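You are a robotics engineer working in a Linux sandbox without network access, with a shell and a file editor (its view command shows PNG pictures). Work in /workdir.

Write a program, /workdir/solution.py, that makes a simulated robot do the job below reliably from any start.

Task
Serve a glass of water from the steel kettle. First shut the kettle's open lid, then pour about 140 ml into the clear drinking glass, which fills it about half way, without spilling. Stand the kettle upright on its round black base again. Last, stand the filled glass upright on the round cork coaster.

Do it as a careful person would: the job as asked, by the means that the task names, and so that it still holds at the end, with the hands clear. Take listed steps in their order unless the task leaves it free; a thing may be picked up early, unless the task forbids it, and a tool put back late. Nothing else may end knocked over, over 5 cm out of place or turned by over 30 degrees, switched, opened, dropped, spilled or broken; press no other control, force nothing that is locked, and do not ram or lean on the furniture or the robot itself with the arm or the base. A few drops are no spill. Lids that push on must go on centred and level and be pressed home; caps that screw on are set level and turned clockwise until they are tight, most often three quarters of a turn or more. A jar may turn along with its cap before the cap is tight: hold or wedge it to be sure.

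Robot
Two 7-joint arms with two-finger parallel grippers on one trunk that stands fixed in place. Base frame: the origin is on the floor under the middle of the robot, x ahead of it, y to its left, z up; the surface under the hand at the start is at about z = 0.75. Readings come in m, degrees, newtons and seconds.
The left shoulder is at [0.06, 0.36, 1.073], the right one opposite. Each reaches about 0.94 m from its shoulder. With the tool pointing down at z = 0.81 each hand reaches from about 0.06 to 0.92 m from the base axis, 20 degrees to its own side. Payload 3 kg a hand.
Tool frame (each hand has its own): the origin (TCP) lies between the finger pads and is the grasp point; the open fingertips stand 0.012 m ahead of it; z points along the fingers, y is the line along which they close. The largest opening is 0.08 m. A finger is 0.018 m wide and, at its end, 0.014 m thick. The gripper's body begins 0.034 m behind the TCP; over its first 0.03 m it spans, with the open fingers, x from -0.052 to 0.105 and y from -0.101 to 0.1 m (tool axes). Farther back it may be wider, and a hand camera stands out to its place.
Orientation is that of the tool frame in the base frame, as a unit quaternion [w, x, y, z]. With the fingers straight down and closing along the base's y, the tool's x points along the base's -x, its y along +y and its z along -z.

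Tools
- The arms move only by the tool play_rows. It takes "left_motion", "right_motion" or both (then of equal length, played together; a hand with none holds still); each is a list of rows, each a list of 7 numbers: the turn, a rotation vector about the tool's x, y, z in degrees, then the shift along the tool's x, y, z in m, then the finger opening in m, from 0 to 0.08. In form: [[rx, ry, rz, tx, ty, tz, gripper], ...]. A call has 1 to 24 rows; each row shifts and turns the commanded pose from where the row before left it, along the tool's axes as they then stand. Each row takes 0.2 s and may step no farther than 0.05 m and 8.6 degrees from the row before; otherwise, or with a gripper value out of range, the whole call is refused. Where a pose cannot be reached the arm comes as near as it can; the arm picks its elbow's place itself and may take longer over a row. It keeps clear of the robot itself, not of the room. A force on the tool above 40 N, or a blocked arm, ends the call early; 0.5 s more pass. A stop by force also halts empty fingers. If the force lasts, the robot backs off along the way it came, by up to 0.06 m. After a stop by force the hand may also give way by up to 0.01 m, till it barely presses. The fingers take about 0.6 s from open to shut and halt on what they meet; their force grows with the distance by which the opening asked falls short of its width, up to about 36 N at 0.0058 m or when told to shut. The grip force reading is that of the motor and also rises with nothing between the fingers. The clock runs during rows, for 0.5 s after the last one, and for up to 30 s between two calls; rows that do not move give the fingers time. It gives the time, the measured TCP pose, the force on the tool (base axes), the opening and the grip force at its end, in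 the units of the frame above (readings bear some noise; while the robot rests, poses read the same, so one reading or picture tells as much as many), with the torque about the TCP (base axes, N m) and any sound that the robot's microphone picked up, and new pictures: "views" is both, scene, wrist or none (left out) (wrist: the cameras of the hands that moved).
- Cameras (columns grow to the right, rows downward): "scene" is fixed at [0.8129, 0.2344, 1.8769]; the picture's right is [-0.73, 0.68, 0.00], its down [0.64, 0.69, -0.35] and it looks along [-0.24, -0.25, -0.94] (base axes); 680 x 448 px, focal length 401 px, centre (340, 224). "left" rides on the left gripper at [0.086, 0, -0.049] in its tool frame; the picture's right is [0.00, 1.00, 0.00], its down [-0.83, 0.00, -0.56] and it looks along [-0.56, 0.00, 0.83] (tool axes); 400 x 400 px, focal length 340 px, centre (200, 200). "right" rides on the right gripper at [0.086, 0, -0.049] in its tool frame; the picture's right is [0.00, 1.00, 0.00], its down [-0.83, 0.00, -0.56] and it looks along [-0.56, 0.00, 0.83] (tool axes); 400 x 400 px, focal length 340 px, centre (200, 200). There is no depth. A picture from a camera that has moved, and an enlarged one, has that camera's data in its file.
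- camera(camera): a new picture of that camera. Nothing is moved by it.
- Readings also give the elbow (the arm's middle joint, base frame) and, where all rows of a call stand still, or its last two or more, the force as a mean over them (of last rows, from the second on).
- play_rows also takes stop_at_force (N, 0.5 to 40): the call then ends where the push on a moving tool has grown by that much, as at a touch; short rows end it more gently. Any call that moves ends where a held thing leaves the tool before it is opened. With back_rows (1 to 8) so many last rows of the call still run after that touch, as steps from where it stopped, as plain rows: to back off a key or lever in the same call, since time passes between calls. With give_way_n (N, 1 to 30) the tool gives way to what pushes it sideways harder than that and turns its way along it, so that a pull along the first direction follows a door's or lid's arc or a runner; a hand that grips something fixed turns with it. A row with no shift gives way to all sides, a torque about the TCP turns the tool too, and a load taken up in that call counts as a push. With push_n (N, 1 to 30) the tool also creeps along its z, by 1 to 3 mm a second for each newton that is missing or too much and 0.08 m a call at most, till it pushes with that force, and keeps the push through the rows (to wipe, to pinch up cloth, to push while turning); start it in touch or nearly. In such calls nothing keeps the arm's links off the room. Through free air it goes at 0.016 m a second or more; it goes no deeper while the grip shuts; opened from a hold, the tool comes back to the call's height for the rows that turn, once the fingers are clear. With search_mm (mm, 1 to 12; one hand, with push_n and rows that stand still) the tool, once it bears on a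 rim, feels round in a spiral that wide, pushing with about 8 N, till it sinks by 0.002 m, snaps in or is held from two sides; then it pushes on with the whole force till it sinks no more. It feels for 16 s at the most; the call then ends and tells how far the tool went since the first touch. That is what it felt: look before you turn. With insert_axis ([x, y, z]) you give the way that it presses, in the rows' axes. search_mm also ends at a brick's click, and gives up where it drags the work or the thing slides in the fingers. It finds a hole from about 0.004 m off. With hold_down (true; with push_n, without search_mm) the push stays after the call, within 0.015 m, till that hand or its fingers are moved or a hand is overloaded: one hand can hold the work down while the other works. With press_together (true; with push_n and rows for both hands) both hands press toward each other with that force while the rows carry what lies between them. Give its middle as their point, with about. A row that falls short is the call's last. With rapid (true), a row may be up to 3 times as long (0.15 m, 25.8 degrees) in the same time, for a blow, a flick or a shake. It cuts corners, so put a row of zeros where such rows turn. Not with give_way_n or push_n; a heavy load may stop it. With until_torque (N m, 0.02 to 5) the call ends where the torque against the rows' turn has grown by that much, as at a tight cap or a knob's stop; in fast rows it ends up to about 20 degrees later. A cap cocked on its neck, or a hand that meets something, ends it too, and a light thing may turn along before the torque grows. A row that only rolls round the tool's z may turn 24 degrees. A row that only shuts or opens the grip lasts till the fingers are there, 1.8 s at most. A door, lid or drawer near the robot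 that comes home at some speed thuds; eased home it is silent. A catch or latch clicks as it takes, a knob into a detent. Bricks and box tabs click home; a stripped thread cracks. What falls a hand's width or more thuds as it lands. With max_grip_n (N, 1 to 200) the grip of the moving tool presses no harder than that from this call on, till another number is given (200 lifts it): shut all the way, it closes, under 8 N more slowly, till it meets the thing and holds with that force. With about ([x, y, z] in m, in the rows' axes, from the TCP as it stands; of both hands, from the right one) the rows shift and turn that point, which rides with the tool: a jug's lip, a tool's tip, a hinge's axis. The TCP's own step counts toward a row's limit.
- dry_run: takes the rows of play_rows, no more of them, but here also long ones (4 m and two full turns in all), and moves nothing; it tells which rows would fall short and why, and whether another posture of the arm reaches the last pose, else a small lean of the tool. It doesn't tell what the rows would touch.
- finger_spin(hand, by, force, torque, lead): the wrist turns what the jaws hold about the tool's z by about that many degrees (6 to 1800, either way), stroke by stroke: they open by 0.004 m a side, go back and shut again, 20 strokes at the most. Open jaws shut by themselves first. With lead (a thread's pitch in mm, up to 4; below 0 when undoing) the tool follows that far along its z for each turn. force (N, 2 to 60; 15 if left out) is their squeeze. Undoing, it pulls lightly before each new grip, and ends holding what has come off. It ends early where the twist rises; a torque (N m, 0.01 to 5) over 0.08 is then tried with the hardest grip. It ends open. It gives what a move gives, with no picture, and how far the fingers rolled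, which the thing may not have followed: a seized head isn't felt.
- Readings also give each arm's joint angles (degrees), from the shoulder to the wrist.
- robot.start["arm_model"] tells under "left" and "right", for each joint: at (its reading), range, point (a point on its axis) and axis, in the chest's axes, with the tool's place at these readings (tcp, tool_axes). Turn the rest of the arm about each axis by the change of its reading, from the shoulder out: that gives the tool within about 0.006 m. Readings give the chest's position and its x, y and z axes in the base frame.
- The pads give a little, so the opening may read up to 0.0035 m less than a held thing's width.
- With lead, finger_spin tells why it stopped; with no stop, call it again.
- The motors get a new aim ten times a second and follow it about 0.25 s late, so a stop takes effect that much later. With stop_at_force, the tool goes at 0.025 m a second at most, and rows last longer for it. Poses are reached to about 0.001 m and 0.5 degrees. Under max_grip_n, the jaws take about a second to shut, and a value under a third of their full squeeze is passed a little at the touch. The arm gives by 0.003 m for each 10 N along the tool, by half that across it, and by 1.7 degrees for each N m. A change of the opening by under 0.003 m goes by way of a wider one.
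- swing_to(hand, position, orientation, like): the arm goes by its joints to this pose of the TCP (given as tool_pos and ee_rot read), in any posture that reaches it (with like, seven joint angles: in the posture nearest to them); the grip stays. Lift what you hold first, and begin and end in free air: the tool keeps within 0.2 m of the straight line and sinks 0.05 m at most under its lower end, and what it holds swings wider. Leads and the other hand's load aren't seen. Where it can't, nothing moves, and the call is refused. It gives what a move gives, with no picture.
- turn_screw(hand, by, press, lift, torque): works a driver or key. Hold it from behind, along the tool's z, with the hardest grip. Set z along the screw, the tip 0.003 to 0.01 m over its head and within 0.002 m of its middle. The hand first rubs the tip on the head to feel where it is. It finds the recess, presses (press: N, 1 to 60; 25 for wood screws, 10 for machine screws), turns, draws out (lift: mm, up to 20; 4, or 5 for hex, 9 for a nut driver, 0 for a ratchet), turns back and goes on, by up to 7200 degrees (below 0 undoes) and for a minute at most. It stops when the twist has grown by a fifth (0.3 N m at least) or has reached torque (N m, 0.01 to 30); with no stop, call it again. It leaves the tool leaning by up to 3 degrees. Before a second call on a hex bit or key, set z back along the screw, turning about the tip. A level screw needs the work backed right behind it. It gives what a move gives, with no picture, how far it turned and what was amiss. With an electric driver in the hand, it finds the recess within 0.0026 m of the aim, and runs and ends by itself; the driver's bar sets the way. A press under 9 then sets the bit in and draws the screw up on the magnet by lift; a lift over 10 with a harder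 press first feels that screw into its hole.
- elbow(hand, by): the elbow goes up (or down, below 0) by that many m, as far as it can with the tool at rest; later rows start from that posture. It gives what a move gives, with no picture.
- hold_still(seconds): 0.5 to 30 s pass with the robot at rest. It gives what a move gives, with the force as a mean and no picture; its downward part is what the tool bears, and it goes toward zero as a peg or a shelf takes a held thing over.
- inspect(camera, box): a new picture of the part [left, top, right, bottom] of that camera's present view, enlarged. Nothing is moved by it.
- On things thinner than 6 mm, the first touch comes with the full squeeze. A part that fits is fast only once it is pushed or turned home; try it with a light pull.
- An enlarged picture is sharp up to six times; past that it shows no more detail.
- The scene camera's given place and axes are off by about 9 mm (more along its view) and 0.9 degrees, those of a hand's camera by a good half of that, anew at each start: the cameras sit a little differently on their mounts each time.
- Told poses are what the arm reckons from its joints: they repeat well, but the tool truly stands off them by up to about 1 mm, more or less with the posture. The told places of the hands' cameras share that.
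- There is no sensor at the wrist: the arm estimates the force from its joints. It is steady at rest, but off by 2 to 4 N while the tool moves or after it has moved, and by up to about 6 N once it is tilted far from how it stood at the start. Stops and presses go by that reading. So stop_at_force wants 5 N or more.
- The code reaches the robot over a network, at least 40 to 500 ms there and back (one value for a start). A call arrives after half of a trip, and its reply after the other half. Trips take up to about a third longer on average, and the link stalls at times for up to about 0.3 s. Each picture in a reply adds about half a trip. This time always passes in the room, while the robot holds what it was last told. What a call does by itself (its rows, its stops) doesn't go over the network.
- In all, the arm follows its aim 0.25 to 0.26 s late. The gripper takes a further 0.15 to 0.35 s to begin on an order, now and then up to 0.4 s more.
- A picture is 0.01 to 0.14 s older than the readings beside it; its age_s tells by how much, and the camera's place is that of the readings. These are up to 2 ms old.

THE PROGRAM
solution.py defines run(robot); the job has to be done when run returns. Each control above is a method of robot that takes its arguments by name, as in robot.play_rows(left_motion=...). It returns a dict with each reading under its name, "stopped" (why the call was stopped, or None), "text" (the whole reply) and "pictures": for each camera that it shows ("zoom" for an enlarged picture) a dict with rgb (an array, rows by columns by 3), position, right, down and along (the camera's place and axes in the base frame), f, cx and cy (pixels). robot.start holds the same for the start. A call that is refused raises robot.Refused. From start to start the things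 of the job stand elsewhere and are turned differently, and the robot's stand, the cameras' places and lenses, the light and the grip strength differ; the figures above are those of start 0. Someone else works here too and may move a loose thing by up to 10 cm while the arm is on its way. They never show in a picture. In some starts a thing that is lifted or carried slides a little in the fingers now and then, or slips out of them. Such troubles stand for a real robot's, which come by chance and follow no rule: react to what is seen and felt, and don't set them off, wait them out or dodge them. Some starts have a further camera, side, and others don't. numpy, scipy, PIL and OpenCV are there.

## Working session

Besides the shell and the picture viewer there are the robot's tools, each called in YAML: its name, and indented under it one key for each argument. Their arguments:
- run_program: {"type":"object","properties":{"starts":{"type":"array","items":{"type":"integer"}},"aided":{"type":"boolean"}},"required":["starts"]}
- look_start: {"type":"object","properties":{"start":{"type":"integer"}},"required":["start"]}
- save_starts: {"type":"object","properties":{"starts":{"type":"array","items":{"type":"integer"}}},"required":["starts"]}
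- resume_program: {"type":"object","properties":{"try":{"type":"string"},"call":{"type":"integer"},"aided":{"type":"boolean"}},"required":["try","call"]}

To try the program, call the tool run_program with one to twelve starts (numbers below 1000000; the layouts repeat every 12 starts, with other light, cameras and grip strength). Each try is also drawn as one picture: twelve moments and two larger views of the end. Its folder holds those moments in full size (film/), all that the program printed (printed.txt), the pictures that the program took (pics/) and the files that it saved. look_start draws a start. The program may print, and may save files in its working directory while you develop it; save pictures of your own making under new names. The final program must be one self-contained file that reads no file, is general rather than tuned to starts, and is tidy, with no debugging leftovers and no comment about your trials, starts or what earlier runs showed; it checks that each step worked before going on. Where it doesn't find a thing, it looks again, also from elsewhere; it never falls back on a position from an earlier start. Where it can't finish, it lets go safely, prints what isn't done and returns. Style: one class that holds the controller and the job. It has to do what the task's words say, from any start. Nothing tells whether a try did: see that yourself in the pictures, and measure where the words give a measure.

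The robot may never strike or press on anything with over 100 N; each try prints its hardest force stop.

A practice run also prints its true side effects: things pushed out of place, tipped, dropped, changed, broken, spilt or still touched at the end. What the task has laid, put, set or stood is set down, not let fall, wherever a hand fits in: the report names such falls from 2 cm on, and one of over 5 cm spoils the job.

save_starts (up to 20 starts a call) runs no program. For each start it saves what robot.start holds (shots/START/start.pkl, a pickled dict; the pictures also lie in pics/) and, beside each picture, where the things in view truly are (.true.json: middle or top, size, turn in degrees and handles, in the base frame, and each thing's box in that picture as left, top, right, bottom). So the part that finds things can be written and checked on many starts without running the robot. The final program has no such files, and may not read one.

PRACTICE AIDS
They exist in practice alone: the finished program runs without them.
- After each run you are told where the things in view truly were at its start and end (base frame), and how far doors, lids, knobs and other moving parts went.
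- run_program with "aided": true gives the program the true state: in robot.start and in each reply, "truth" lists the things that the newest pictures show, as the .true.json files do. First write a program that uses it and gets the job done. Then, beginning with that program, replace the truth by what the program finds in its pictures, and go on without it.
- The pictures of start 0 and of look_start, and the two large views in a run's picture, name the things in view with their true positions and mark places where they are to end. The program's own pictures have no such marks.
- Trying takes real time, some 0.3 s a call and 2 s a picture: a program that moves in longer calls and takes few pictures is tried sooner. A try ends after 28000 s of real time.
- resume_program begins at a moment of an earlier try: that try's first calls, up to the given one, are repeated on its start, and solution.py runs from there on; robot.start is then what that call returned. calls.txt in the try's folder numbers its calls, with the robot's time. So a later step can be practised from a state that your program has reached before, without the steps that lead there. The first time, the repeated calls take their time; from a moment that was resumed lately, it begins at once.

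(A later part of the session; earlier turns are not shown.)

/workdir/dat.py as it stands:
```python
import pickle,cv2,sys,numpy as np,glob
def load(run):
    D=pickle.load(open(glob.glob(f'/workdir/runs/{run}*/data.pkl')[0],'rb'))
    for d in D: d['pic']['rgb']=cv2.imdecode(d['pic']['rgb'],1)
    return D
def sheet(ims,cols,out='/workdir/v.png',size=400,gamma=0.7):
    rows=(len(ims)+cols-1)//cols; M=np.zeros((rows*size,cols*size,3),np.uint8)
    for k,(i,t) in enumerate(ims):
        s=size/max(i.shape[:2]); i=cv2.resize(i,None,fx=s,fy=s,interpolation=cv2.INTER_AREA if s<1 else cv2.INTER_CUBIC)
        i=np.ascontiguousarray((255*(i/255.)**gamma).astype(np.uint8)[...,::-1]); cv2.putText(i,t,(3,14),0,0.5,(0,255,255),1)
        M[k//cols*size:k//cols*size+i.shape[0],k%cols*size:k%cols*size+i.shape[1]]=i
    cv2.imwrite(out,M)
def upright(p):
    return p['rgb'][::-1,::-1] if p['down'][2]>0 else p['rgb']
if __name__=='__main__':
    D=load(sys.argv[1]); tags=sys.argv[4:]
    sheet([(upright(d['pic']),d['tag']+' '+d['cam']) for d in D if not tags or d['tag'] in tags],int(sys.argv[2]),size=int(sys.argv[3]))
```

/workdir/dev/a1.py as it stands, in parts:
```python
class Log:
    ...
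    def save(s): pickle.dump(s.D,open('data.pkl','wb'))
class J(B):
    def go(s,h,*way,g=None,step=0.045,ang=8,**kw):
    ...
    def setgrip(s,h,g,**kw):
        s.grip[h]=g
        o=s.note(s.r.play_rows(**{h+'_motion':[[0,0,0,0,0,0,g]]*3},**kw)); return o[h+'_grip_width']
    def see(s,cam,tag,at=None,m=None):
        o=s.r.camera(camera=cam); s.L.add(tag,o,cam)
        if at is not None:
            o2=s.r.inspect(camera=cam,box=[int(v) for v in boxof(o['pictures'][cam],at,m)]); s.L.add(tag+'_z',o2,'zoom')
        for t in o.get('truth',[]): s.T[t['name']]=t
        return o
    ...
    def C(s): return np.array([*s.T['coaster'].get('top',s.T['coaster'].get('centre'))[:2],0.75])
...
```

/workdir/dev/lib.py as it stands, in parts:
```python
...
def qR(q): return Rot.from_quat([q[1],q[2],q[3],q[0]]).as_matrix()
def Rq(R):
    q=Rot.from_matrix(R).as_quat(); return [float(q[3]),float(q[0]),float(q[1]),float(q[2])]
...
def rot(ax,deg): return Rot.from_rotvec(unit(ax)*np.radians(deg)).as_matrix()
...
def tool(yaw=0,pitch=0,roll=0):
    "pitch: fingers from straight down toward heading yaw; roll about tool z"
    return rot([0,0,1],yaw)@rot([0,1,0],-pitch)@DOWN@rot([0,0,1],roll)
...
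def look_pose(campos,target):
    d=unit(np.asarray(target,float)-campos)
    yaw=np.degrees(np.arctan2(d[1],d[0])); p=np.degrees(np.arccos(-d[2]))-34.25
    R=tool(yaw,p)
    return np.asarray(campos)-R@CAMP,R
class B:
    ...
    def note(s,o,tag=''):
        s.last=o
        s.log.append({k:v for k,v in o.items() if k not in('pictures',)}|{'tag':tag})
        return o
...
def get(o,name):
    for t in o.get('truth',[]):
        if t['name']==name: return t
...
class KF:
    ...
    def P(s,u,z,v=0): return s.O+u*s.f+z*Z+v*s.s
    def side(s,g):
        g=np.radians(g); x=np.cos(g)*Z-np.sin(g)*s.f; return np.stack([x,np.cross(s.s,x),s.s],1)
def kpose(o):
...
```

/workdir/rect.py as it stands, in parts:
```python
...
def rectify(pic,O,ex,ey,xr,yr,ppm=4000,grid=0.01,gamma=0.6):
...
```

run_program:
  starts: [1,2,3]
  aided: true

```text
start 1: the program ran to its end; ended at 166 s after 155 calls; force stops 0; side effects: none; picture: runs/013_start1/film.png
truly, at the start (base frame, m): kettle lid middle [0.882, 0.001, 0.996], turned to 79.9 degrees (shut 0.0, open 80.0); kettle middle [0.882, 0.008, 0.858], turned -93.0 degrees; glass middle [0.576, -0.026, 0.8], turned 12.0 degrees; coaster top [0.399, 0.196, 0.756], turned -74.0 degrees; wall socket switch middle [0.469, 0.541, 1.076], turned to 0.0 degrees (shut 0.0, open 14.0); spray trigger middle [0.736, -0.23, 0.917], turned to -0.0 degrees (shut 0.0, open 20.0); coaster middle [0.399, 0.196, 0.753], turned -74.0 degrees; coiled cord middle [0.823, 0.491, 1.014]; kettle switch middle [0.878, -0.066, 0.947], turned to 0.0 degrees (shut 0.0, open 14.0)
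truly, at the end (base frame, m): kettle lid middle [0.921, 0.01, 0.947], turned to -0.0 degrees (shut 0.0, open 80.0); kettle middle [0.907, -0.008, 0.861], turned -106.0 degrees; glass middle [0.399, 0.196, 0.806], turned 12.0 degrees; coaster top [0.399, 0.196, 0.756], turned -74.0 degrees; coaster middle [0.399, 0.196, 0.753], turned -74.0 degrees; left desk drawer middle [0.52, 0.228, 0.628], slid to 0.0 (shut 0.0, open 0.35); wall socket switch middle [0.469, 0.541, 1.076], turned to 0.0 degrees (shut 0.0, open 14.0)
truly, parts that move: kettle lid turns from 0 (shut) to 80 (open) degrees: 79.9 at the start, -0 to 79.9 on the way, -0 at the end; wall socket switch turns from 0 (shut) to 14 (open) degrees: 0 at the start, 0 to 0 on the way, 0 at the end; spray trigger turns from 0 (shut) to 20 (open) degrees: -0 at the start, -0 to -0 on the way, -0 at the end; kettle switch turns from 0 (shut) to 14 (open) degrees: 0 at the start, 0 to 0 on the way, -0 at the end; kettle socket switch turns from 0 (shut) to 14 (open) degrees: 14 at the start, 14 to 14 on the way, 14 at the end; left desk drawer slides from 0 (shut) to 350 (open) mm: 0 at the start, 0 to 0 on the way, 0 at the end; middle desk drawer slides from 0 (shut) to 350 (open) mm: 0 at the start, 0 to 0 on the way, 0 at the end
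   lid heard: click
lid -0.0
g1 w 0.076 0.076 [0.576, -0.025, 0.814] [22.5, 36.2, 15.2, 105.0, -13.4, 41.1, 45.2]
c1 0.076 [ 0.0002  0.     -0.0197] 1
c1 0.076 [ 0.0006  0.0002 -0.0205] 0
put1 [ 0.0006  0.0002 -0.02  ]
watch q [-1.6, 0.7, 6.7, 148.0, 81.2, 21.4, -115.3]
r1 q [-34.6, 28.0, 73.7, 107.6, -92.2, 46.9, -0.1]
kettle moved [0. 0.]
free [-5.5, -3.9, 2.1] [-0.48, 0.27, 0.12]
open [-3.4, -2.9, -4.6] [-0.76, -0.01, 0.0]
kettle w 0.0715 0.0718 [-1.8, -2.6, -9.3]
   kettle O [0.8866 0.0387 0.7817] yaw,pitch,roll [87.1 -0.5  0.6] lip [0.8921 0.1089 0.9613]  tcp in kettle [-0.0933  0.0167  0.126 ] gamma -91.0 z_t [-0.0076 -1.      0.001 ]
glass now [0. 0. 0.]
   kettle O [ 0.684  -0.0025  0.8527] yaw,pitch,roll [95.1 57.7 -0.1] lip [0.6666 0.1865 0.8873]  tcp in kettle [-0.0924  0.0171  0.1233] gamma -91.9 z_t [ 0.0003 -1.     -0.0039]
   kettle O [ 0.6865 -0.0012  0.9182] yaw,pitch,roll [87.5 78.  -7.7] lip [0.6708 0.1881 0.8847]  tcp in kettle [-0.0919  0.0173  0.1225] gamma -91.6 z_t [ 0.028  -0.9996 -0.0044]
   kettle O [0.9022 0.0376 0.7867] yaw,pitch,roll [81.9 -0.8 -1.8] lip [0.9065 0.1072 0.9666]  tcp in kettle [-0.0927  0.0191  0.1238] gamma -90.6 z_t [ 0.091  -0.9954 -0.0301]
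  set 0.006 [-2.4, -4.2, -2.2] [-0.39, 0.02, 0.13] [ 0.0003 -0.0015  0.0085] [0.898, -0.002, 0.87] 5
  set 0.003 [-1.8, -2.3, 0.0] [-0.37, 0.02, 0.11] [-0.0002  0.0011  0.0025] [0.907, -0.008, 0.861] 7
  set 0.001 [-3.3, -2.0, 0.5] [-0.1, -0.02, 0.15] [-0.0002  0.0004  0.0001] [0.907, -0.008, 0.861] 7
  set -0.001 [-3.2, -1.5, 1.8] [-0.32, 0.05, -0.13] [-0.0003 -0.0001 -0.0005] [0.907, -0.008, 0.861] 7
   kettle O [0.906  0.0266 0.7559] yaw,pitch,roll [74.1 -3.4  5.7] lip [0.9397 0.0806 0.9381] 
([-2.2, -2.1, 0.5], [-0.27, 0.05, 0.1])
g2 w 0.076 0.076 [0.659, 0.195, 0.814] [-18.5, 38.5, 35.6, 109.6, -32.9, 42.2, 36.2]
c2 0.076 [-0.0005 -0.0004 -0.02  ] 0
c2 0.076 [ 0.0001 -0.0004 -0.0197] 0
put2 [ 0.0001 -0.0004 -0.02  ]
end [0. 0. 0.] 165.8

start 2: the program ran to its end; ended at 205 s after 156 calls; force stops 0; side effects: kettle tipped; spray bottle tipped; spilled 82 ml or g; spray bottle was pushed out of place; kettle was dropped, not set down; something was spilt; picture: runs/013_start2/film.png
truly, at the start (base frame, m): kettle lid middle [0.832, 0.051, 0.996], turned to 79.9 degrees (shut 0.0, open 80.0); kettle middle [0.832, 0.058, 0.858], turned -93.0 degrees; glass middle [0.577, 0.441, 0.8], turned 5.0 degrees; coaster top [0.519, 0.217, 0.756], turned -155.0 degrees; spray trigger middle [0.686, -0.18, 0.917], turned to -0.0 degrees (shut 0.0, open 20.0); kettle switch middle [0.828, -0.016, 0.947], turned to 0.0 degrees (shut 0.0, open 14.0); hair dryer switch middle [0.801, 0.514, 1.128], slid to -0.0 (shut 0.0, open 0.012); hair dryer lead middle [0.773, 0.592, 1.217]; hair dryer middle [0.81, 0.524, 1.168], turned -89.0 degrees; spray bottle middle [0.665, -0.186, 0.853], turned -165.0 degrees; coiled cord middle [0.773, 0.541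, 1.014]; red cloth middle [0.682, -0.081, 0.761], its own corners [[0.625, -0.136, 0.756], [0.609, -0.124, 0.757], [0.744, -0.121, 0.759], [0.758, -0.114, 0.756]], 43% lying open; tray middle [0.71, -0.117, 0.759], turned -93.0 degrees; hair dryer plug middle [0.906, 0.586, 1.182], turned -3.0 degrees
truly, at the end (base frame, m): kettle lid middle [0.878, -0.103, 0.827], turned to 0.0 degrees (shut 0.0, open 80.0); kettle middle [0.811, -0.045, 0.824], turned 68.0 degrees; glass middle [0.519, 0.215, 0.806], turned -85.0 degrees; coaster middle [0.519, 0.217, 0.753], turned -156.0 degrees; wall socket switch middle [0.419, 0.591, 1.076], turned to 0.0 degrees (shut 0.0, open 14.0); red cloth middle [0.664, -0.117, 0.764], its own corners [[0.595, -0.149, 0.773], [0.611, -0.125, 0.757], [0.659, -0.167, 0.759], [0.719, -0.176, 0.756]], 38% lying open; kettle base middle [0.834, 0.085, 0.762], turned -93.0 degrees; mug middle [0.61, -0.645, 0.792], turned -125.0 degrees; coiled cord middle [0.773, 0.541, 1.014]
truly, parts that move: kettle lid turns from 0 (shut) to 80 (open) degrees: 79.9 at the start, -0 to 79.9 on the way, 0 at the end; spray trigger turns from 0 (shut) to 20 (open) degrees: -0 at the start, -0 to -0 on the way, -0 at the end; kettle switch turns from 0 (shut) to 14 (open) degrees: 0 at the start, 0 to 0 on the way, -0 at the end; hair dryer switch slides from 0 (shut) to 12 (open) mm: -0 at the start, -0 to -0 on the way, -0 at the end; wall socket switch turns from 0 (shut) to 14 (open) degrees: 0 at the start, 0 to 0 on the way, 0 at the end; kettle socket switch turns from 0 (shut) to 14 (open) degrees: 14 at the start, 14 to 14 on the way, 14 at the end
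   lid heard: click
lid -0.0
g1 w 0.0759 0.0759 [0.577, 0.441, 0.813] [-11.9, 19.7, 2.8, 132.6, -3.0, 27.8, 83.6]
c1 0.0759 [-0.0001 -0.0008 -0.0215] 1
c1 0.0759 [ 0.     -0.0008 -0.021 ] 0
put1 [ 0.     -0.0018 -0.02  ]
watch q [-16.2, -2.8, 13.0, 152.0, 78.9, 26.7, -120.0]
r1 q [-29.5, 22.5, 73.7, 110.4, -88.4, 49.4, 4.6]
kettle moved [0. 0.]
free [-0.4, 3.4, -2.5] [-0.22, -0.48, -0.31]
open [-2.5, 3.8, -6.4] [-0.8, -0.43, -0.23]
kettle w 0.0645 0.065 [-0.9, 1.7, -11.5]
   kettle O [0.8335 0.0846 0.7796] yaw,pitch,roll [86.5 -0.2  0.5] lip [0.8393 0.1557 0.9589]  tcp in kettle [-0.0922  0.0126  0.1275] gamma -90.8 z_t [ 0.0046 -1.      0.001 ]
glass now [0. 0. 0.]
   kettle O [0.656  0.0403 0.8523] yaw,pitch,roll [93.5 58.8 -1.4] lip [0.6399 0.23   0.8835]  tcp in kettle [-0.0921  0.0129  0.1267] gamma -90.9 z_t [ 0.0113 -0.9999  0.0014]
   kettle O [0.6568 0.0422 0.9188] yaw,pitch,roll [92.1 79.3 -3.4] lip [0.6395 0.2307 0.8813]  tcp in kettle [-0.0921  0.0133  0.1265] gamma -91.0 z_t [ 0.0128 -0.9999 -0.0009]
   kettle O [0.8369 0.0882 0.7836] yaw,pitch,roll [86.8 -1.2 -0.5] lip [0.8392 0.1565 0.964 ]  tcp in kettle [-0.0915  0.0133  0.1284] gamma -91.0 z_t [ 0.0058 -1.      0.0036]
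  set 0.006 [-0.7, 2.4, -9.9] [-0.72, -0.15, -0.19] [0.0004 0.0008 0.0054] [0.833, 0.059, 0.864] 1
  set 0.003 [-0.2, 3.6, -10.6] [-0.76, -0.17, -0.4] [-0.0005  0.0002  0.0026] [0.832, 0.059, 0.862] 1
  set 0.001 [-0.4, 2.9, -11.1] [-0.79, -0.21, -0.3] [-0.0002 -0.0004  0.0009] [0.833, 0.058, 0.86] 1
  set -0.001 [-0.2, 2.3, -10.6] [-0.73, -0.28, -0.23] [-0.0001 -0.0001 -0.0008] [0.832, 0.058, 0.858] 1
  set -0.003 [-2.5, 1.8, -6.2] [-0.78, -0.08, -0.29] [ 0.0002  0.0004 -0.0008] [0.833, 0.059, 0.858] 1
  set -0.005 [-3.6, 0.3, 1.7] [-0.76, -0.04, -0.15] [ 0.0001 -0.0003 -0.0012] [0.833, 0.058, 0.859] 1
   kettle O [0.707  0.0874 0.7511] yaw,pitch,roll [73.9  5.  -4. ] lip [0.7193 0.1747 0.9227] 
([-0.7, 3.3, -7.5], [-0.16, -0.33, -0.23])
   back heard: thud
g2 w 0.0759 0.0759 [0.634, 0.244, 0.813] [-26.8, 34.6, 38.4, 117.6, -34.3, 39.3, 34.4]
c2 0.0759 [ 0.0001 -0.0006 -0.0212] 0
c2 0.0759 [-0.0006 -0.0007 -0.0212] 1
put2 [ 0.0004 -0.0017 -0.02  ]
end [ 0.    -0.002  0.   ] 204.6

start 3: the program ran to its end; ended at 204 s after 157 calls; force stops 0; side effects: kettle tipped; spray bottle tipped; spilled 53 ml or g; spray bottle was pushed out of place; kettle was dropped, not set down; something was spilt; picture: runs/013_start3/film.png
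truly, at the start (base frame, m): kettle lid middle [0.782, 0.001, 0.996], turned to 79.9 degrees (shut 0.0, open 80.0); kettle middle [0.782, 0.008, 0.858], turned -93.0 degrees; glass middle [0.503, 0.398, 0.8], turned 148.0 degrees; coaster top [0.367, 0.161, 0.756], turned 43.0 degrees; wall socket switch middle [0.369, 0.541, 1.076], turned to 0.0 degrees (shut 0.0, open 14.0); spray trigger middle [0.636, -0.23, 0.917], turned to -0.0 degrees (shut 0.0, open 20.0); kettle switch middle [0.778, -0.066, 0.947], turned to 0.0 degrees (shut 0.0, open 14.0); hair dryer lead middle [0.723, 0.542, 1.217]; hair dryer middle [0.76, 0.474, 1.168], turned -89.0 degrees; coiled cord middle [0.723, 0.491, 1.014]; spray bottle middle [0.615, -0.236, 0.853], turned -165.0 degrees; red cloth middle [0.632, -0.131, 0.761], its own corners [[0.575, -0.186, 0.756], [0.559, -0.174, 0.757], [0.694, -0.171, 0.759], [0.708, -0.164, 0.756]], 43% lying open; tray middle [0.66, -0.167, 0.759], turned -93.0 degrees; kettle base middle [0.784, 0.035, 0.762], turned -93.0 degrees
truly, at the end (base frame, m): kettle lid middle [0.566, -0.012, 0.826], turned to -0.0 degrees (shut 0.0, open 80.0); kettle middle [0.605, -0.092, 0.82], turned 8.0 degrees; glass middle [0.368, 0.16, 0.806], turned 58.0 degrees; coaster top [0.367, 0.161, 0.756], turned 43.0 degrees; coaster middle [0.367, 0.161, 0.753], turned 43.0 degrees; left desk drawer middle [0.42, 0.228, 0.628], slid to 0.0 (shut 0.0, open 0.35); kettle switch middle [0.661, 0.007, 0.793], turned to -0.0 degrees (shut 0.0, open 14.0); spray trigger middle [0.305, -0.359, 0.76], turned to -0.0 degrees (shut 0.0, open 20.0); spray bottle middle [0.343, -0.304, 0.769], turned -17.0 degrees; wall socket switch middle [0.369, 0.541, 1.076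], turned to 0.0 degrees (shut 0.0, open 14.0); mug middle [0.56, -0.695, 0.792], turned -125.0 degrees
truly, parts that move: kettle lid turns from 0 (shut) to 80 (open) degrees: 79.9 at the start, -0 to 79.9 on the way, -0 at the end; wall socket switch turns from 0 (shut) to 14 (open) degrees: 0 at the start, 0 to 0 on the way, 0 at the end; spray trigger turns from 0 (shut) to 20 (open) degrees: -0 at the start, -0 to -0 on the way, -0 at the end; kettle switch turns from 0 (shut) to 14 (open) degrees: 0 at the start, 0 to 0 on the way, -0 at the end; kettle socket switch turns from 0 (shut) to 14 (open) degrees: 14 at the start, 14 to 14 on the way, 14 at the end; left desk drawer slides from 0 (shut) to 350 (open) mm: 0 at the start, 0 to 0 on the way, 0 at the end
g1 w 0.0756 0.0756 [0.502, 0.398, 0.814] [-10.1, 10.6, 4.7, 147.9, -2.8, 21.6, 87.3]
c1 0.0756 [ 0.0002  0.     -0.0201] 0
c1 0.0756 [ 0.      0.0007 -0.0208] 0
put1 [ 0.     -0.0003 -0.02  ]
watch q [-1.4, -6.2, 7.6, 156.1, 86.9, 21.7, -120.1]
r1 q [74.5, -4.3, -40.7, 124.8, -76.5, 32.4, 5.0]
kettle moved [0. 0.]
free [-2.6, -2.5, 2.5] [0.0, 0.03, 0.03]
open [-2.1, -2.6, 0.4] [-0.63, 0.13, -0.09]
kettle w 0.0662 0.0664 [0.7, -1.8, -8.2]
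   kettle O [0.7838 0.0363 0.7807] yaw,pitch,roll [86.7 -0.7  0.4] lip [0.7891 0.1058 0.9606]  tcp in kettle [-0.0921  0.0133  0.127 ] gamma -91.1 z_t [ 0.0074 -1.     -0.0009]
glass now [0. 0. 0.]
   kettle O [ 0.6328 -0.0066  0.8527] yaw,pitch,roll [92.7 57.8 -2.2] lip [0.6172 0.1826 0.887 ]  tcp in kettle [-0.0917  0.0135  0.1257] gamma -92.0 z_t [ 0.019  -0.9998 -0.002 ]
   kettle O [ 0.6305 -0.0055  0.9169] yaw,pitch,roll [91.5 77.8 -3.2] lip [0.6156 0.1841 0.8842]  tcp in kettle [-0.0916  0.0131  0.1252] gamma -92.0 z_t [ 0.0149 -0.9999  0.0032]
   kettle O [0.7856 0.0394 0.7838] yaw,pitch,roll [86.6 -1.3  0. ] lip [0.7897 0.1071 0.9644]  tcp in kettle [-0.0922  0.0134  0.1276] gamma -91.3 z_t [ 0.011  -0.9999  0.001 ]
  set 0.006 [-0.4, -2.4, -5.0] [-0.7, 0.25, 0.06] [0.0004 0.0006 0.0059] [0.784, 0.009, 0.865] 1
  set 0.003 [0.8, -1.9, -5.6] [-0.62, 0.26, 0.01] [-0.0007 -0.0001  0.0031] [0.782, 0.009, 0.863] 2
  set 0.001 [0.7, -1.7, -5.4] [-0.57, 0.33, -0.13] [ 0.0002 -0.      0.0001] [0.783, 0.009, 0.86] 1
  set -0.001 [0.4, -1.7, -5.3] [-0.56, 0.42, -0.14] [ 0.0003 -0.0007 -0.0004] [0.783, 0.008, 0.86] 1
  set -0.003 [-1.4, -2.4, -0.8] [-0.51, 0.37, -0.05] [ 0.0001  0.0007 -0.0014] [0.783, 0.009, 0.859] 1
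  set -0.005 [-2.4, -3.2, 6.9] [-0.49, 0.34, -0.16] [-0.      0.0004 -0.0017] [0.783, 0.009, 0.859] 1
   kettle O [0.6304 0.0617 0.7539] yaw,pitch,roll [87.7  1.7 -2.3] lip [0.6264 0.1391 0.9306] 
([-0.3, 0.3, -3.6], [0.04, 0.14, -0.27])
  SHORT back right [ 0.5959 -0.0471  1.138 ] [-1. -5. -1.] 0.5 [68.8, -4.9, -35.7, 125.7, -76.4, 31.2, 4.7]
g2 w 0.0756 0.0756 [0.611, 0.194, 0.813] [-25.5, 34.7, 41.9, 120.0, -37.2, 38.7, 41.4]
c2 0.0756 [-0.0001  0.0001 -0.0205] 1
c2 0.0756 [ 0.0003 -0.0006 -0.0206] 1
STOPPED serve stopped in row 3 (left hand): the arm was blocked (forearm on something outside); the commanded pose is now the measured one
  SHORT serve left [0.3217 0.1615 0.956 ] [ -1.  -1. -86.] 1.1 [-92.3, 19.3, 120.2, 166.8, -38.1, 28.9, 63.4]
put2 [ 0.0013 -0.0016 -0.02  ]
end [ 0.001 -0.001  0.   ] 203.5
```

```bash
cd /workdir
for r in runs/012* runs/013*; do echo $r; ls -l --time-style=full-iso $r | awk '{print $7,$9}' | tr '\n' ' ' | sed 's/\.[0-9]\{9\}//g'; echo; ls -l --time-style=full-iso $r/pics | awk '{print $7,$9}' | sed -n '2p;$p'; done; head -30 runs/013_start1/calls.txt | cut -c1-150; python dat.py 013_start1 5 320 r3 r4 r5 rp60 rp80 rb r6 r7 w1 w2 wb w4 w5 p80_z p_end_z
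```

```text
runs/012_start11
  00:00:00 calls.txt 21:04:47 data.pkl 21:07:42 film 00:00:00 film.png 21:04:47 log.pkl 21:03:42 pics 21:04:47 printed.txt 20:48:23 solution.py 
00:00:00.000000000 000_left.json
00:00:00.000000000 141_left.png
runs/013_start1
  00:00:00 calls.txt 21:29:36 data.pkl 21:30:11 film 00:00:00 film.png 21:29:36 log.pkl 21:29:36 pics 21:29:36 printed.txt 21:10:59 solution.py 
00:00:00.000000000 000_left.json
00:00:00.000000000 179_left.png
runs/013_start2
  00:00:00 calls.txt 21:38:44 data.pkl 21:39:39 film 00:00:00 film.png 21:38:44 log.pkl 21:38:44 pics 21:38:44 printed.txt 21:11:00 solution.py 
00:00:00.000000000 000_left.json
00:00:00.000000000 185_left.png
runs/013_start3
  00:00:00 calls.txt 21:50:05 data.pkl 21:52:23 film 00:00:00 film.png 21:50:05 log.pkl 21:50:05 pics 21:50:05 printed.txt 21:11:02 solution.py 
00:00:00.000000000 000_left.json
00:00:00.000000000 185_left.png
1 1.8 s play_rows
2 1.9 s camera
3 2.0 s camera
4 3.8 s play_rows
5 3.9 s camera
6 4.0 s camera
7 5.4 s play_rows
8 6.9 s play_rows
9 7.0 s camera
10 7.1 s camera
11 7.2 s camera
12 7.4 s camera
13 9.6 s play_rows
14 12.2 s play_rows
15 12.2 s camera
16 14.1 s play_rows
17 14.1 s camera
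18 16.2 s play_rows
19 17.4 s play_rows
20 17.5 s camera
21 22.9 s play_rows
22 24.1 s play_rows
23 26.1 s play_rows
24 26.1 s camera
25 28.1 s play_rows
26 28.2 s camera
27 30.2 s play_rows
28 30.2 s camera
29 31.6 s play_rows
30 31.7 s camera
```

View /workdir/v.png

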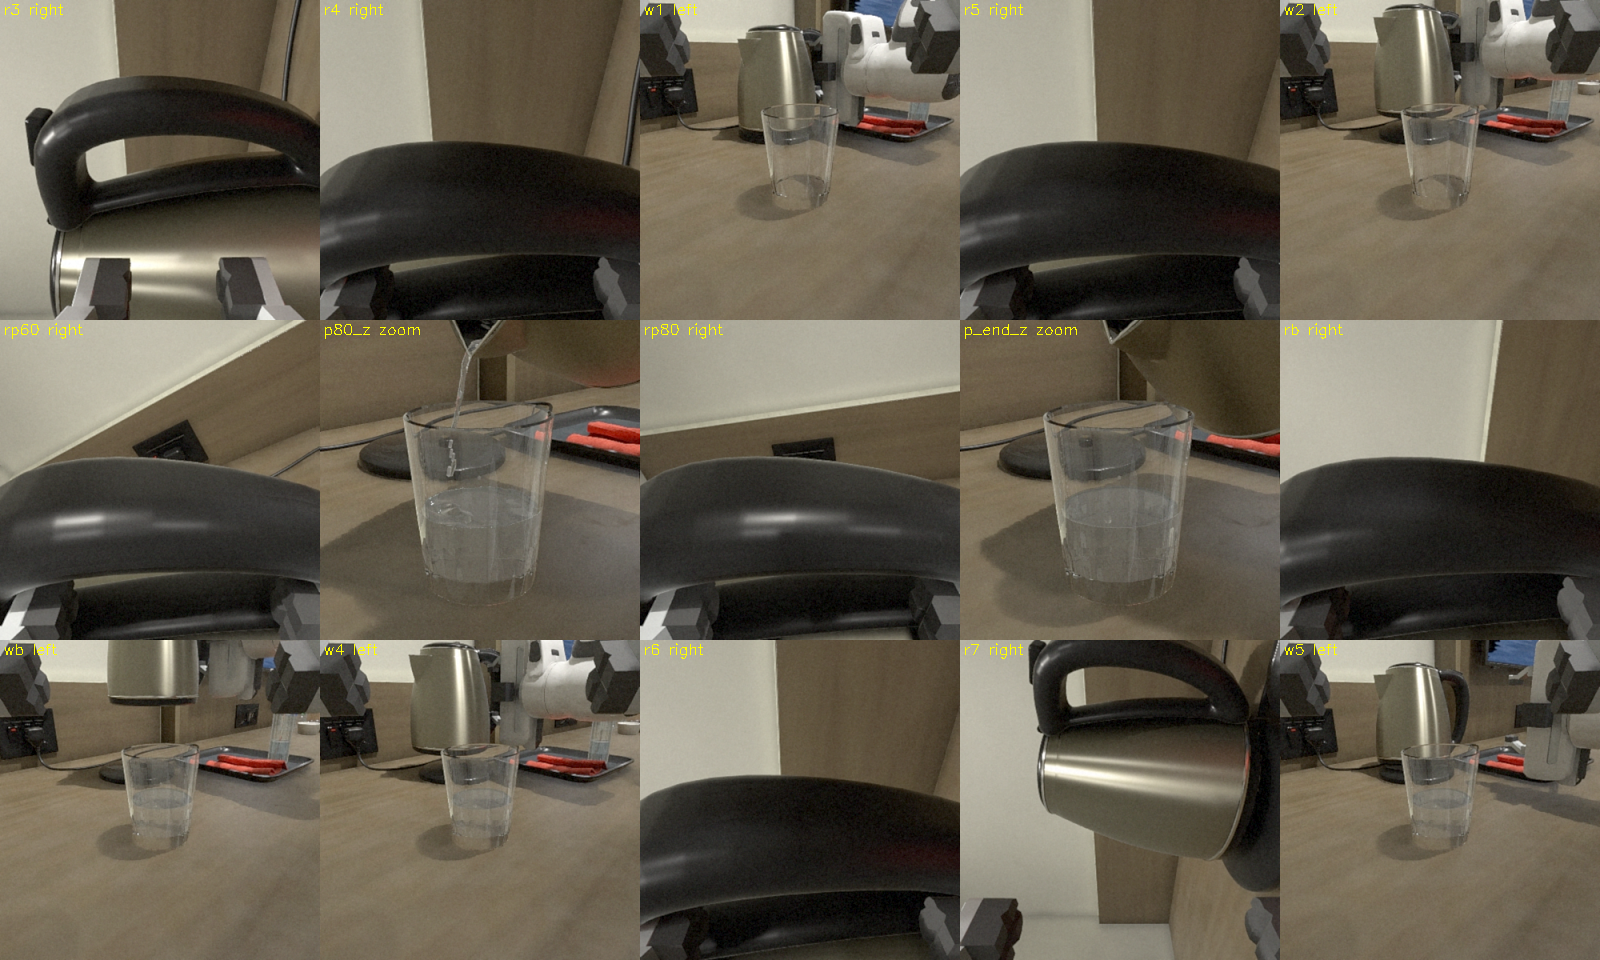

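```bash
cd /workdir
python - <<'E'
from dat import *
from rect import *
ims=[]
for run,B in[('013_start2',(0.834,0.085)),('013_start3',(0.784,0.035))]:
    D=load(run); K=KF(*B)
    d=[d for d in D if d['tag']=='r2'][0]
    ims.append(rectify(d['pic'],K.O,K.f,Z,(-0.15,-0.03),(0.0,0.22),ppm=4000,gamma=0.45))
d=[d for d in D if d['tag']=='fing0.04' and d['cam']=='right'][0]; p=np.array(d['read']['right_tool_pos']); R=qR(d['read']['right_ee_rot'])
im=rectify(d['pic'],p+0.009*R[:,0],R[:,1],R[:,2],(-0.06,0.06),(-0.03,0.025),ppm=4000,gamma=0.6)
M=np.zeros_like(ims[0]); M[:im.shape[0],:im.shape[1]]=im[:, :M.shape[1]]
cv2.imwrite('v.png',np.hstack(ims+[M]))
E
```

```text
Traceback (most recent call last):
  File "<stdin>", line 8, in <module>
KeyError: 'right_tool_pos'
```

View /workdir/v.png

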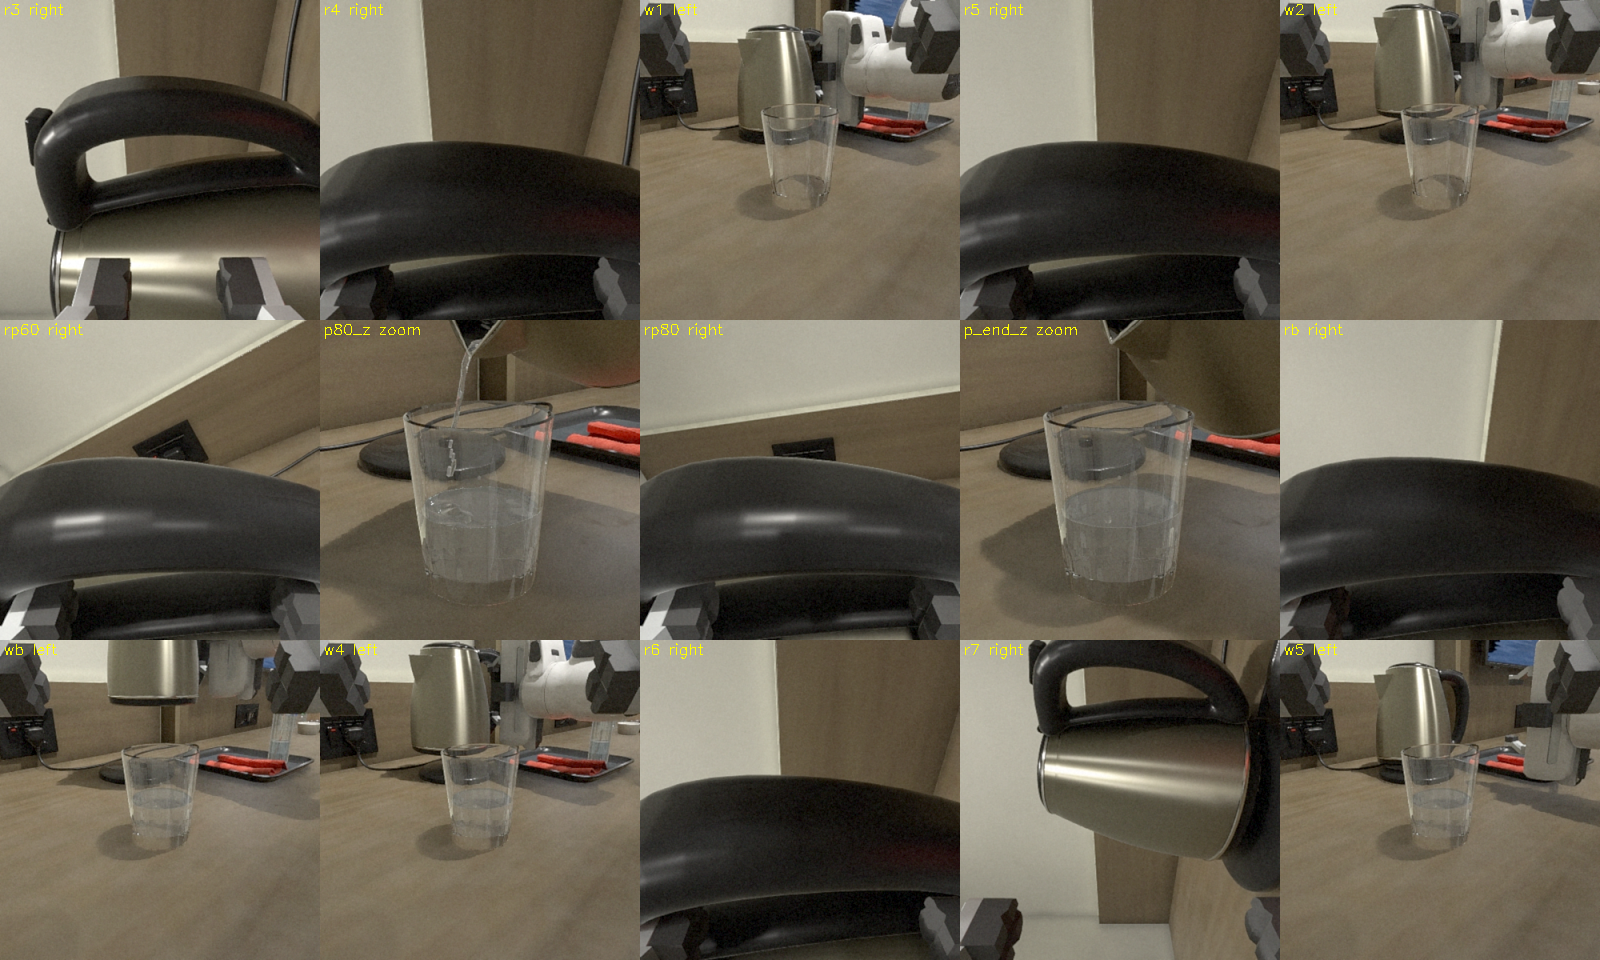

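```bash
cd /workdir; python - <<'E'
from dat import *
from rect import *
ims=[]
for run,B in[('013_start2',(0.834,0.085)),('013_start3',(0.784,0.035))]:
    D=load(run); K=KF(*B)
    d=[d for d in D if d['tag']=='r2'][0]
    ims.append(rectify(d['pic'],K.O,K.f,Z,(-0.15,-0.03),(0.0,0.22),ppm=4000,gamma=0.45))
print(d['read'].keys(), d['read'].get('text'))
d=[d for d in D if d['tag']=='fing0.04' and d['cam']=='right'][0]; r=D[0]['read']; p=np.array(r['right_tool_pos']); R=qR(r['right_ee_rot'])
im=rectify(d['pic'],p+0.009*R[:,0],R[:,1],R[:,2],(-0.06,0.06),(-0.03,0.025),ppm=4000,gamma=0.6)
M=np.zeros_like(ims[0]); M[:im.shape[0],:im.shape[1]]=im[:, :M.shape[1]]
cv2.imwrite('v.png',np.hstack(ims+[M]))
E
```

```text
dict_keys(['stopped', 'taken']) None
```

View /workdir/v.png

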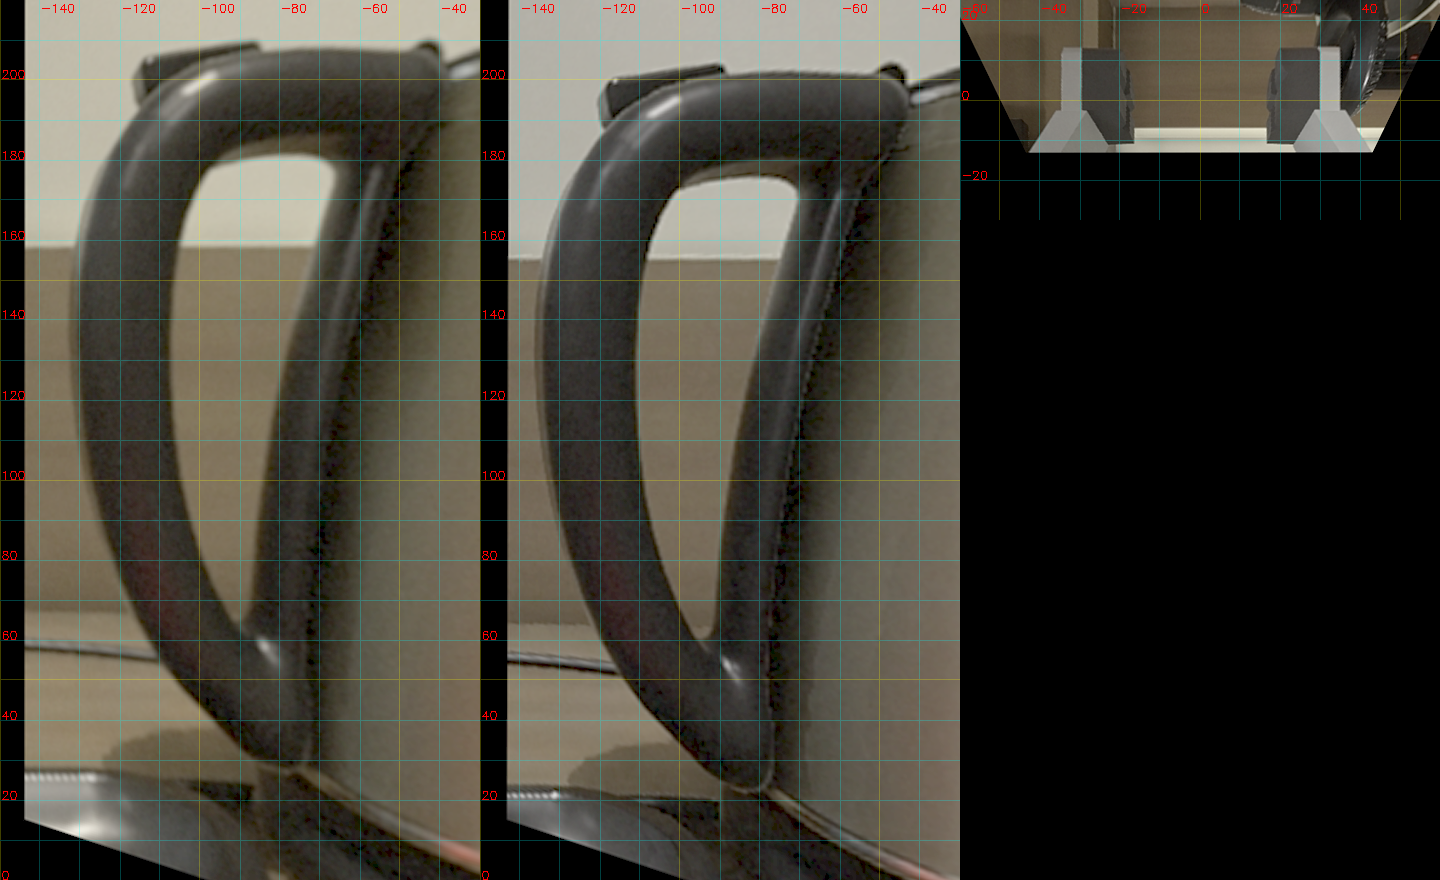

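```bash
cd /workdir
cat > dev/g1.py <<'E'
exec(open('/workdir/dev/a1.py').read().split('def run(robot)')[0]) if False else None
VAR={0:[(8,-0.005,0.054,0),(8,-0.005,0.058,0),(8,-0.005,0.061,0)],
     2:[(0,-0.009,0.054,0),(0,-0.009,0.058,0),(0,-0.009,0.058,8)],
     3:[(12,0.0,0.048,0),(12,0.0,0.052,0),(12,0.0,0.052,8)],
     4:[(8,-0.005,0.056,8),(12,-0.005,0.056,8),(16,-0.002,0.054,0)]}
def run(robot):
    b=J(robot); b.L=Log(); b.T={t['name']:t for t in robot.start['truth']}; b.stage='x'
    try: job(b,robot)
    finally: b.L.save(); pickle.dump(b.log,open('log.pkl','wb'))
def job(b,robot):
    c=b.C()[:2]; lay=min({0:(0.35,-0.117),2:(0.519,0.217),3:(0.367,0.161),4:(0.362,0.011)}.items(),key=lambda kv:np.linalg.norm(c-kv[1]))[0]
    k=b.T['kettle']; K=KF(k['centre'][0]+0.0015,k['centre'][1]+0.0272); P=K.P
    t0=time.time(); b.go('left',look_pose(np.array([K.O[0]-0.33,K.O[1]+0.27,1.02]),P(0,0.2))); t1=time.time(); b.see('left','a'); t2=time.time()
    print('real: move',t1-t0,b.last['t'],'pic',t2-t1)
    b.go('right',(P(-0.13,0.38,-0.2),tool(0)),g=0.02)
    R=K.side(90)
    b.note(robot.swing_to(hand='right',position=list(P(-0.092,0.3,-0.1)),orientation=Rq(R),like=[15,47,13,100,-150,65,60]))
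    def st(tag):
        o=b.see('left',tag); r=kpose(o)
        if r is None: print(tag,'no kettle'); return
        O,Rk=r; p,Rt=b.pose('right'); e=Rot.from_matrix(R0.T@Rt.T@Rk).as_euler('ZYX',degrees=True) if R0 is not None else None
        print('  %-5s tcp'%tag,(Rk.T@(p-O)*1000).round(1),'rel ypr',None if e is None else e.round(1),'w',b.last['right_grip_width'],'F',b.last['right_force'],'O',((O-K.O)*1000).round(),get(o,'kettle')['tilt'])
        return O,Rk
    R0=None
    for psi,lat,W,bias in VAR[lay]:
        R0=None; O,Rk=st('start')
        if abs(O[2]-0.75)>0.004: print('off base'); return
        K1=KF(O[0],O[1],np.degrees(np.arctan2(Rk[1,0],Rk[0,0])))
        print('TRY',psi,lat,W,bias,'yaw',K1.yaw,'real',time.time()-t0,b.last['t'])
        R=rot(Z,psi)@K1.side(90); R0=R.T@rot(Z,K1.yaw)
        z=0.174-W/2-0.014-max(0,lat+0.008)*0.5
        T=K1.P(-0.093,z,lat); A=T-0.06*R[:,2]
        b.go('right',(A,R),g=0.02); b.go('right',(T-0.02*R[:,2],R),step=0.02); b.go('right',(T,R),step=0.003,stop_at_force=6); st('in')
        b.setgrip('right',W); st('open')
        b.go('right',(T+0.03*Z,R),step=0.008); st('lift')
        def pose(th,bias,h):
            Q=rot(K1.f,-bias)@rot(np.cross(Z,K1.f),th)
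            if (Q@R)[2,2]<-0.01: Q=rot(K1.f,bias)@rot(np.cross(Z,K1.f),th)
            c=K1.P(0,0.12); return c+h*Z-0.08*K1.s+0.06*K1.f+Q@(T-c),Q@R
        b.go('right',(T+0.08*Z,R),pose(0,bias,0.1),pose(35,bias,0.1),pose(68,bias,0.1),step=0.025,ang=5); b.note(robot.hold_still(seconds=2)); st('tilt')
        b.go('right',pose(35,bias,0.1),pose(0,bias,0.1),(T+0.08*Z,R),(T+0.02*Z,R),step=0.025,ang=5); st('back')
        b.go('right',(T+0.004*Z,R),step=0.005); b.go('right',(T-0.008*Z,R),step=0.001,stop_at_force=6); st('down')
        b.setgrip('right',0.02); b.go('right',(T,R)); st('shut')
        b.go('right',(A,R),step=0.01,stop_at_force=6)
    R0=None; st('end')
E
(cat dev/lib.py; sed '/^def run(robot)/,$d' dev/a1.py; tail -n +2 dev/g1.py) > solution.py; python -c "import solution"
```

```text
(no output)
```

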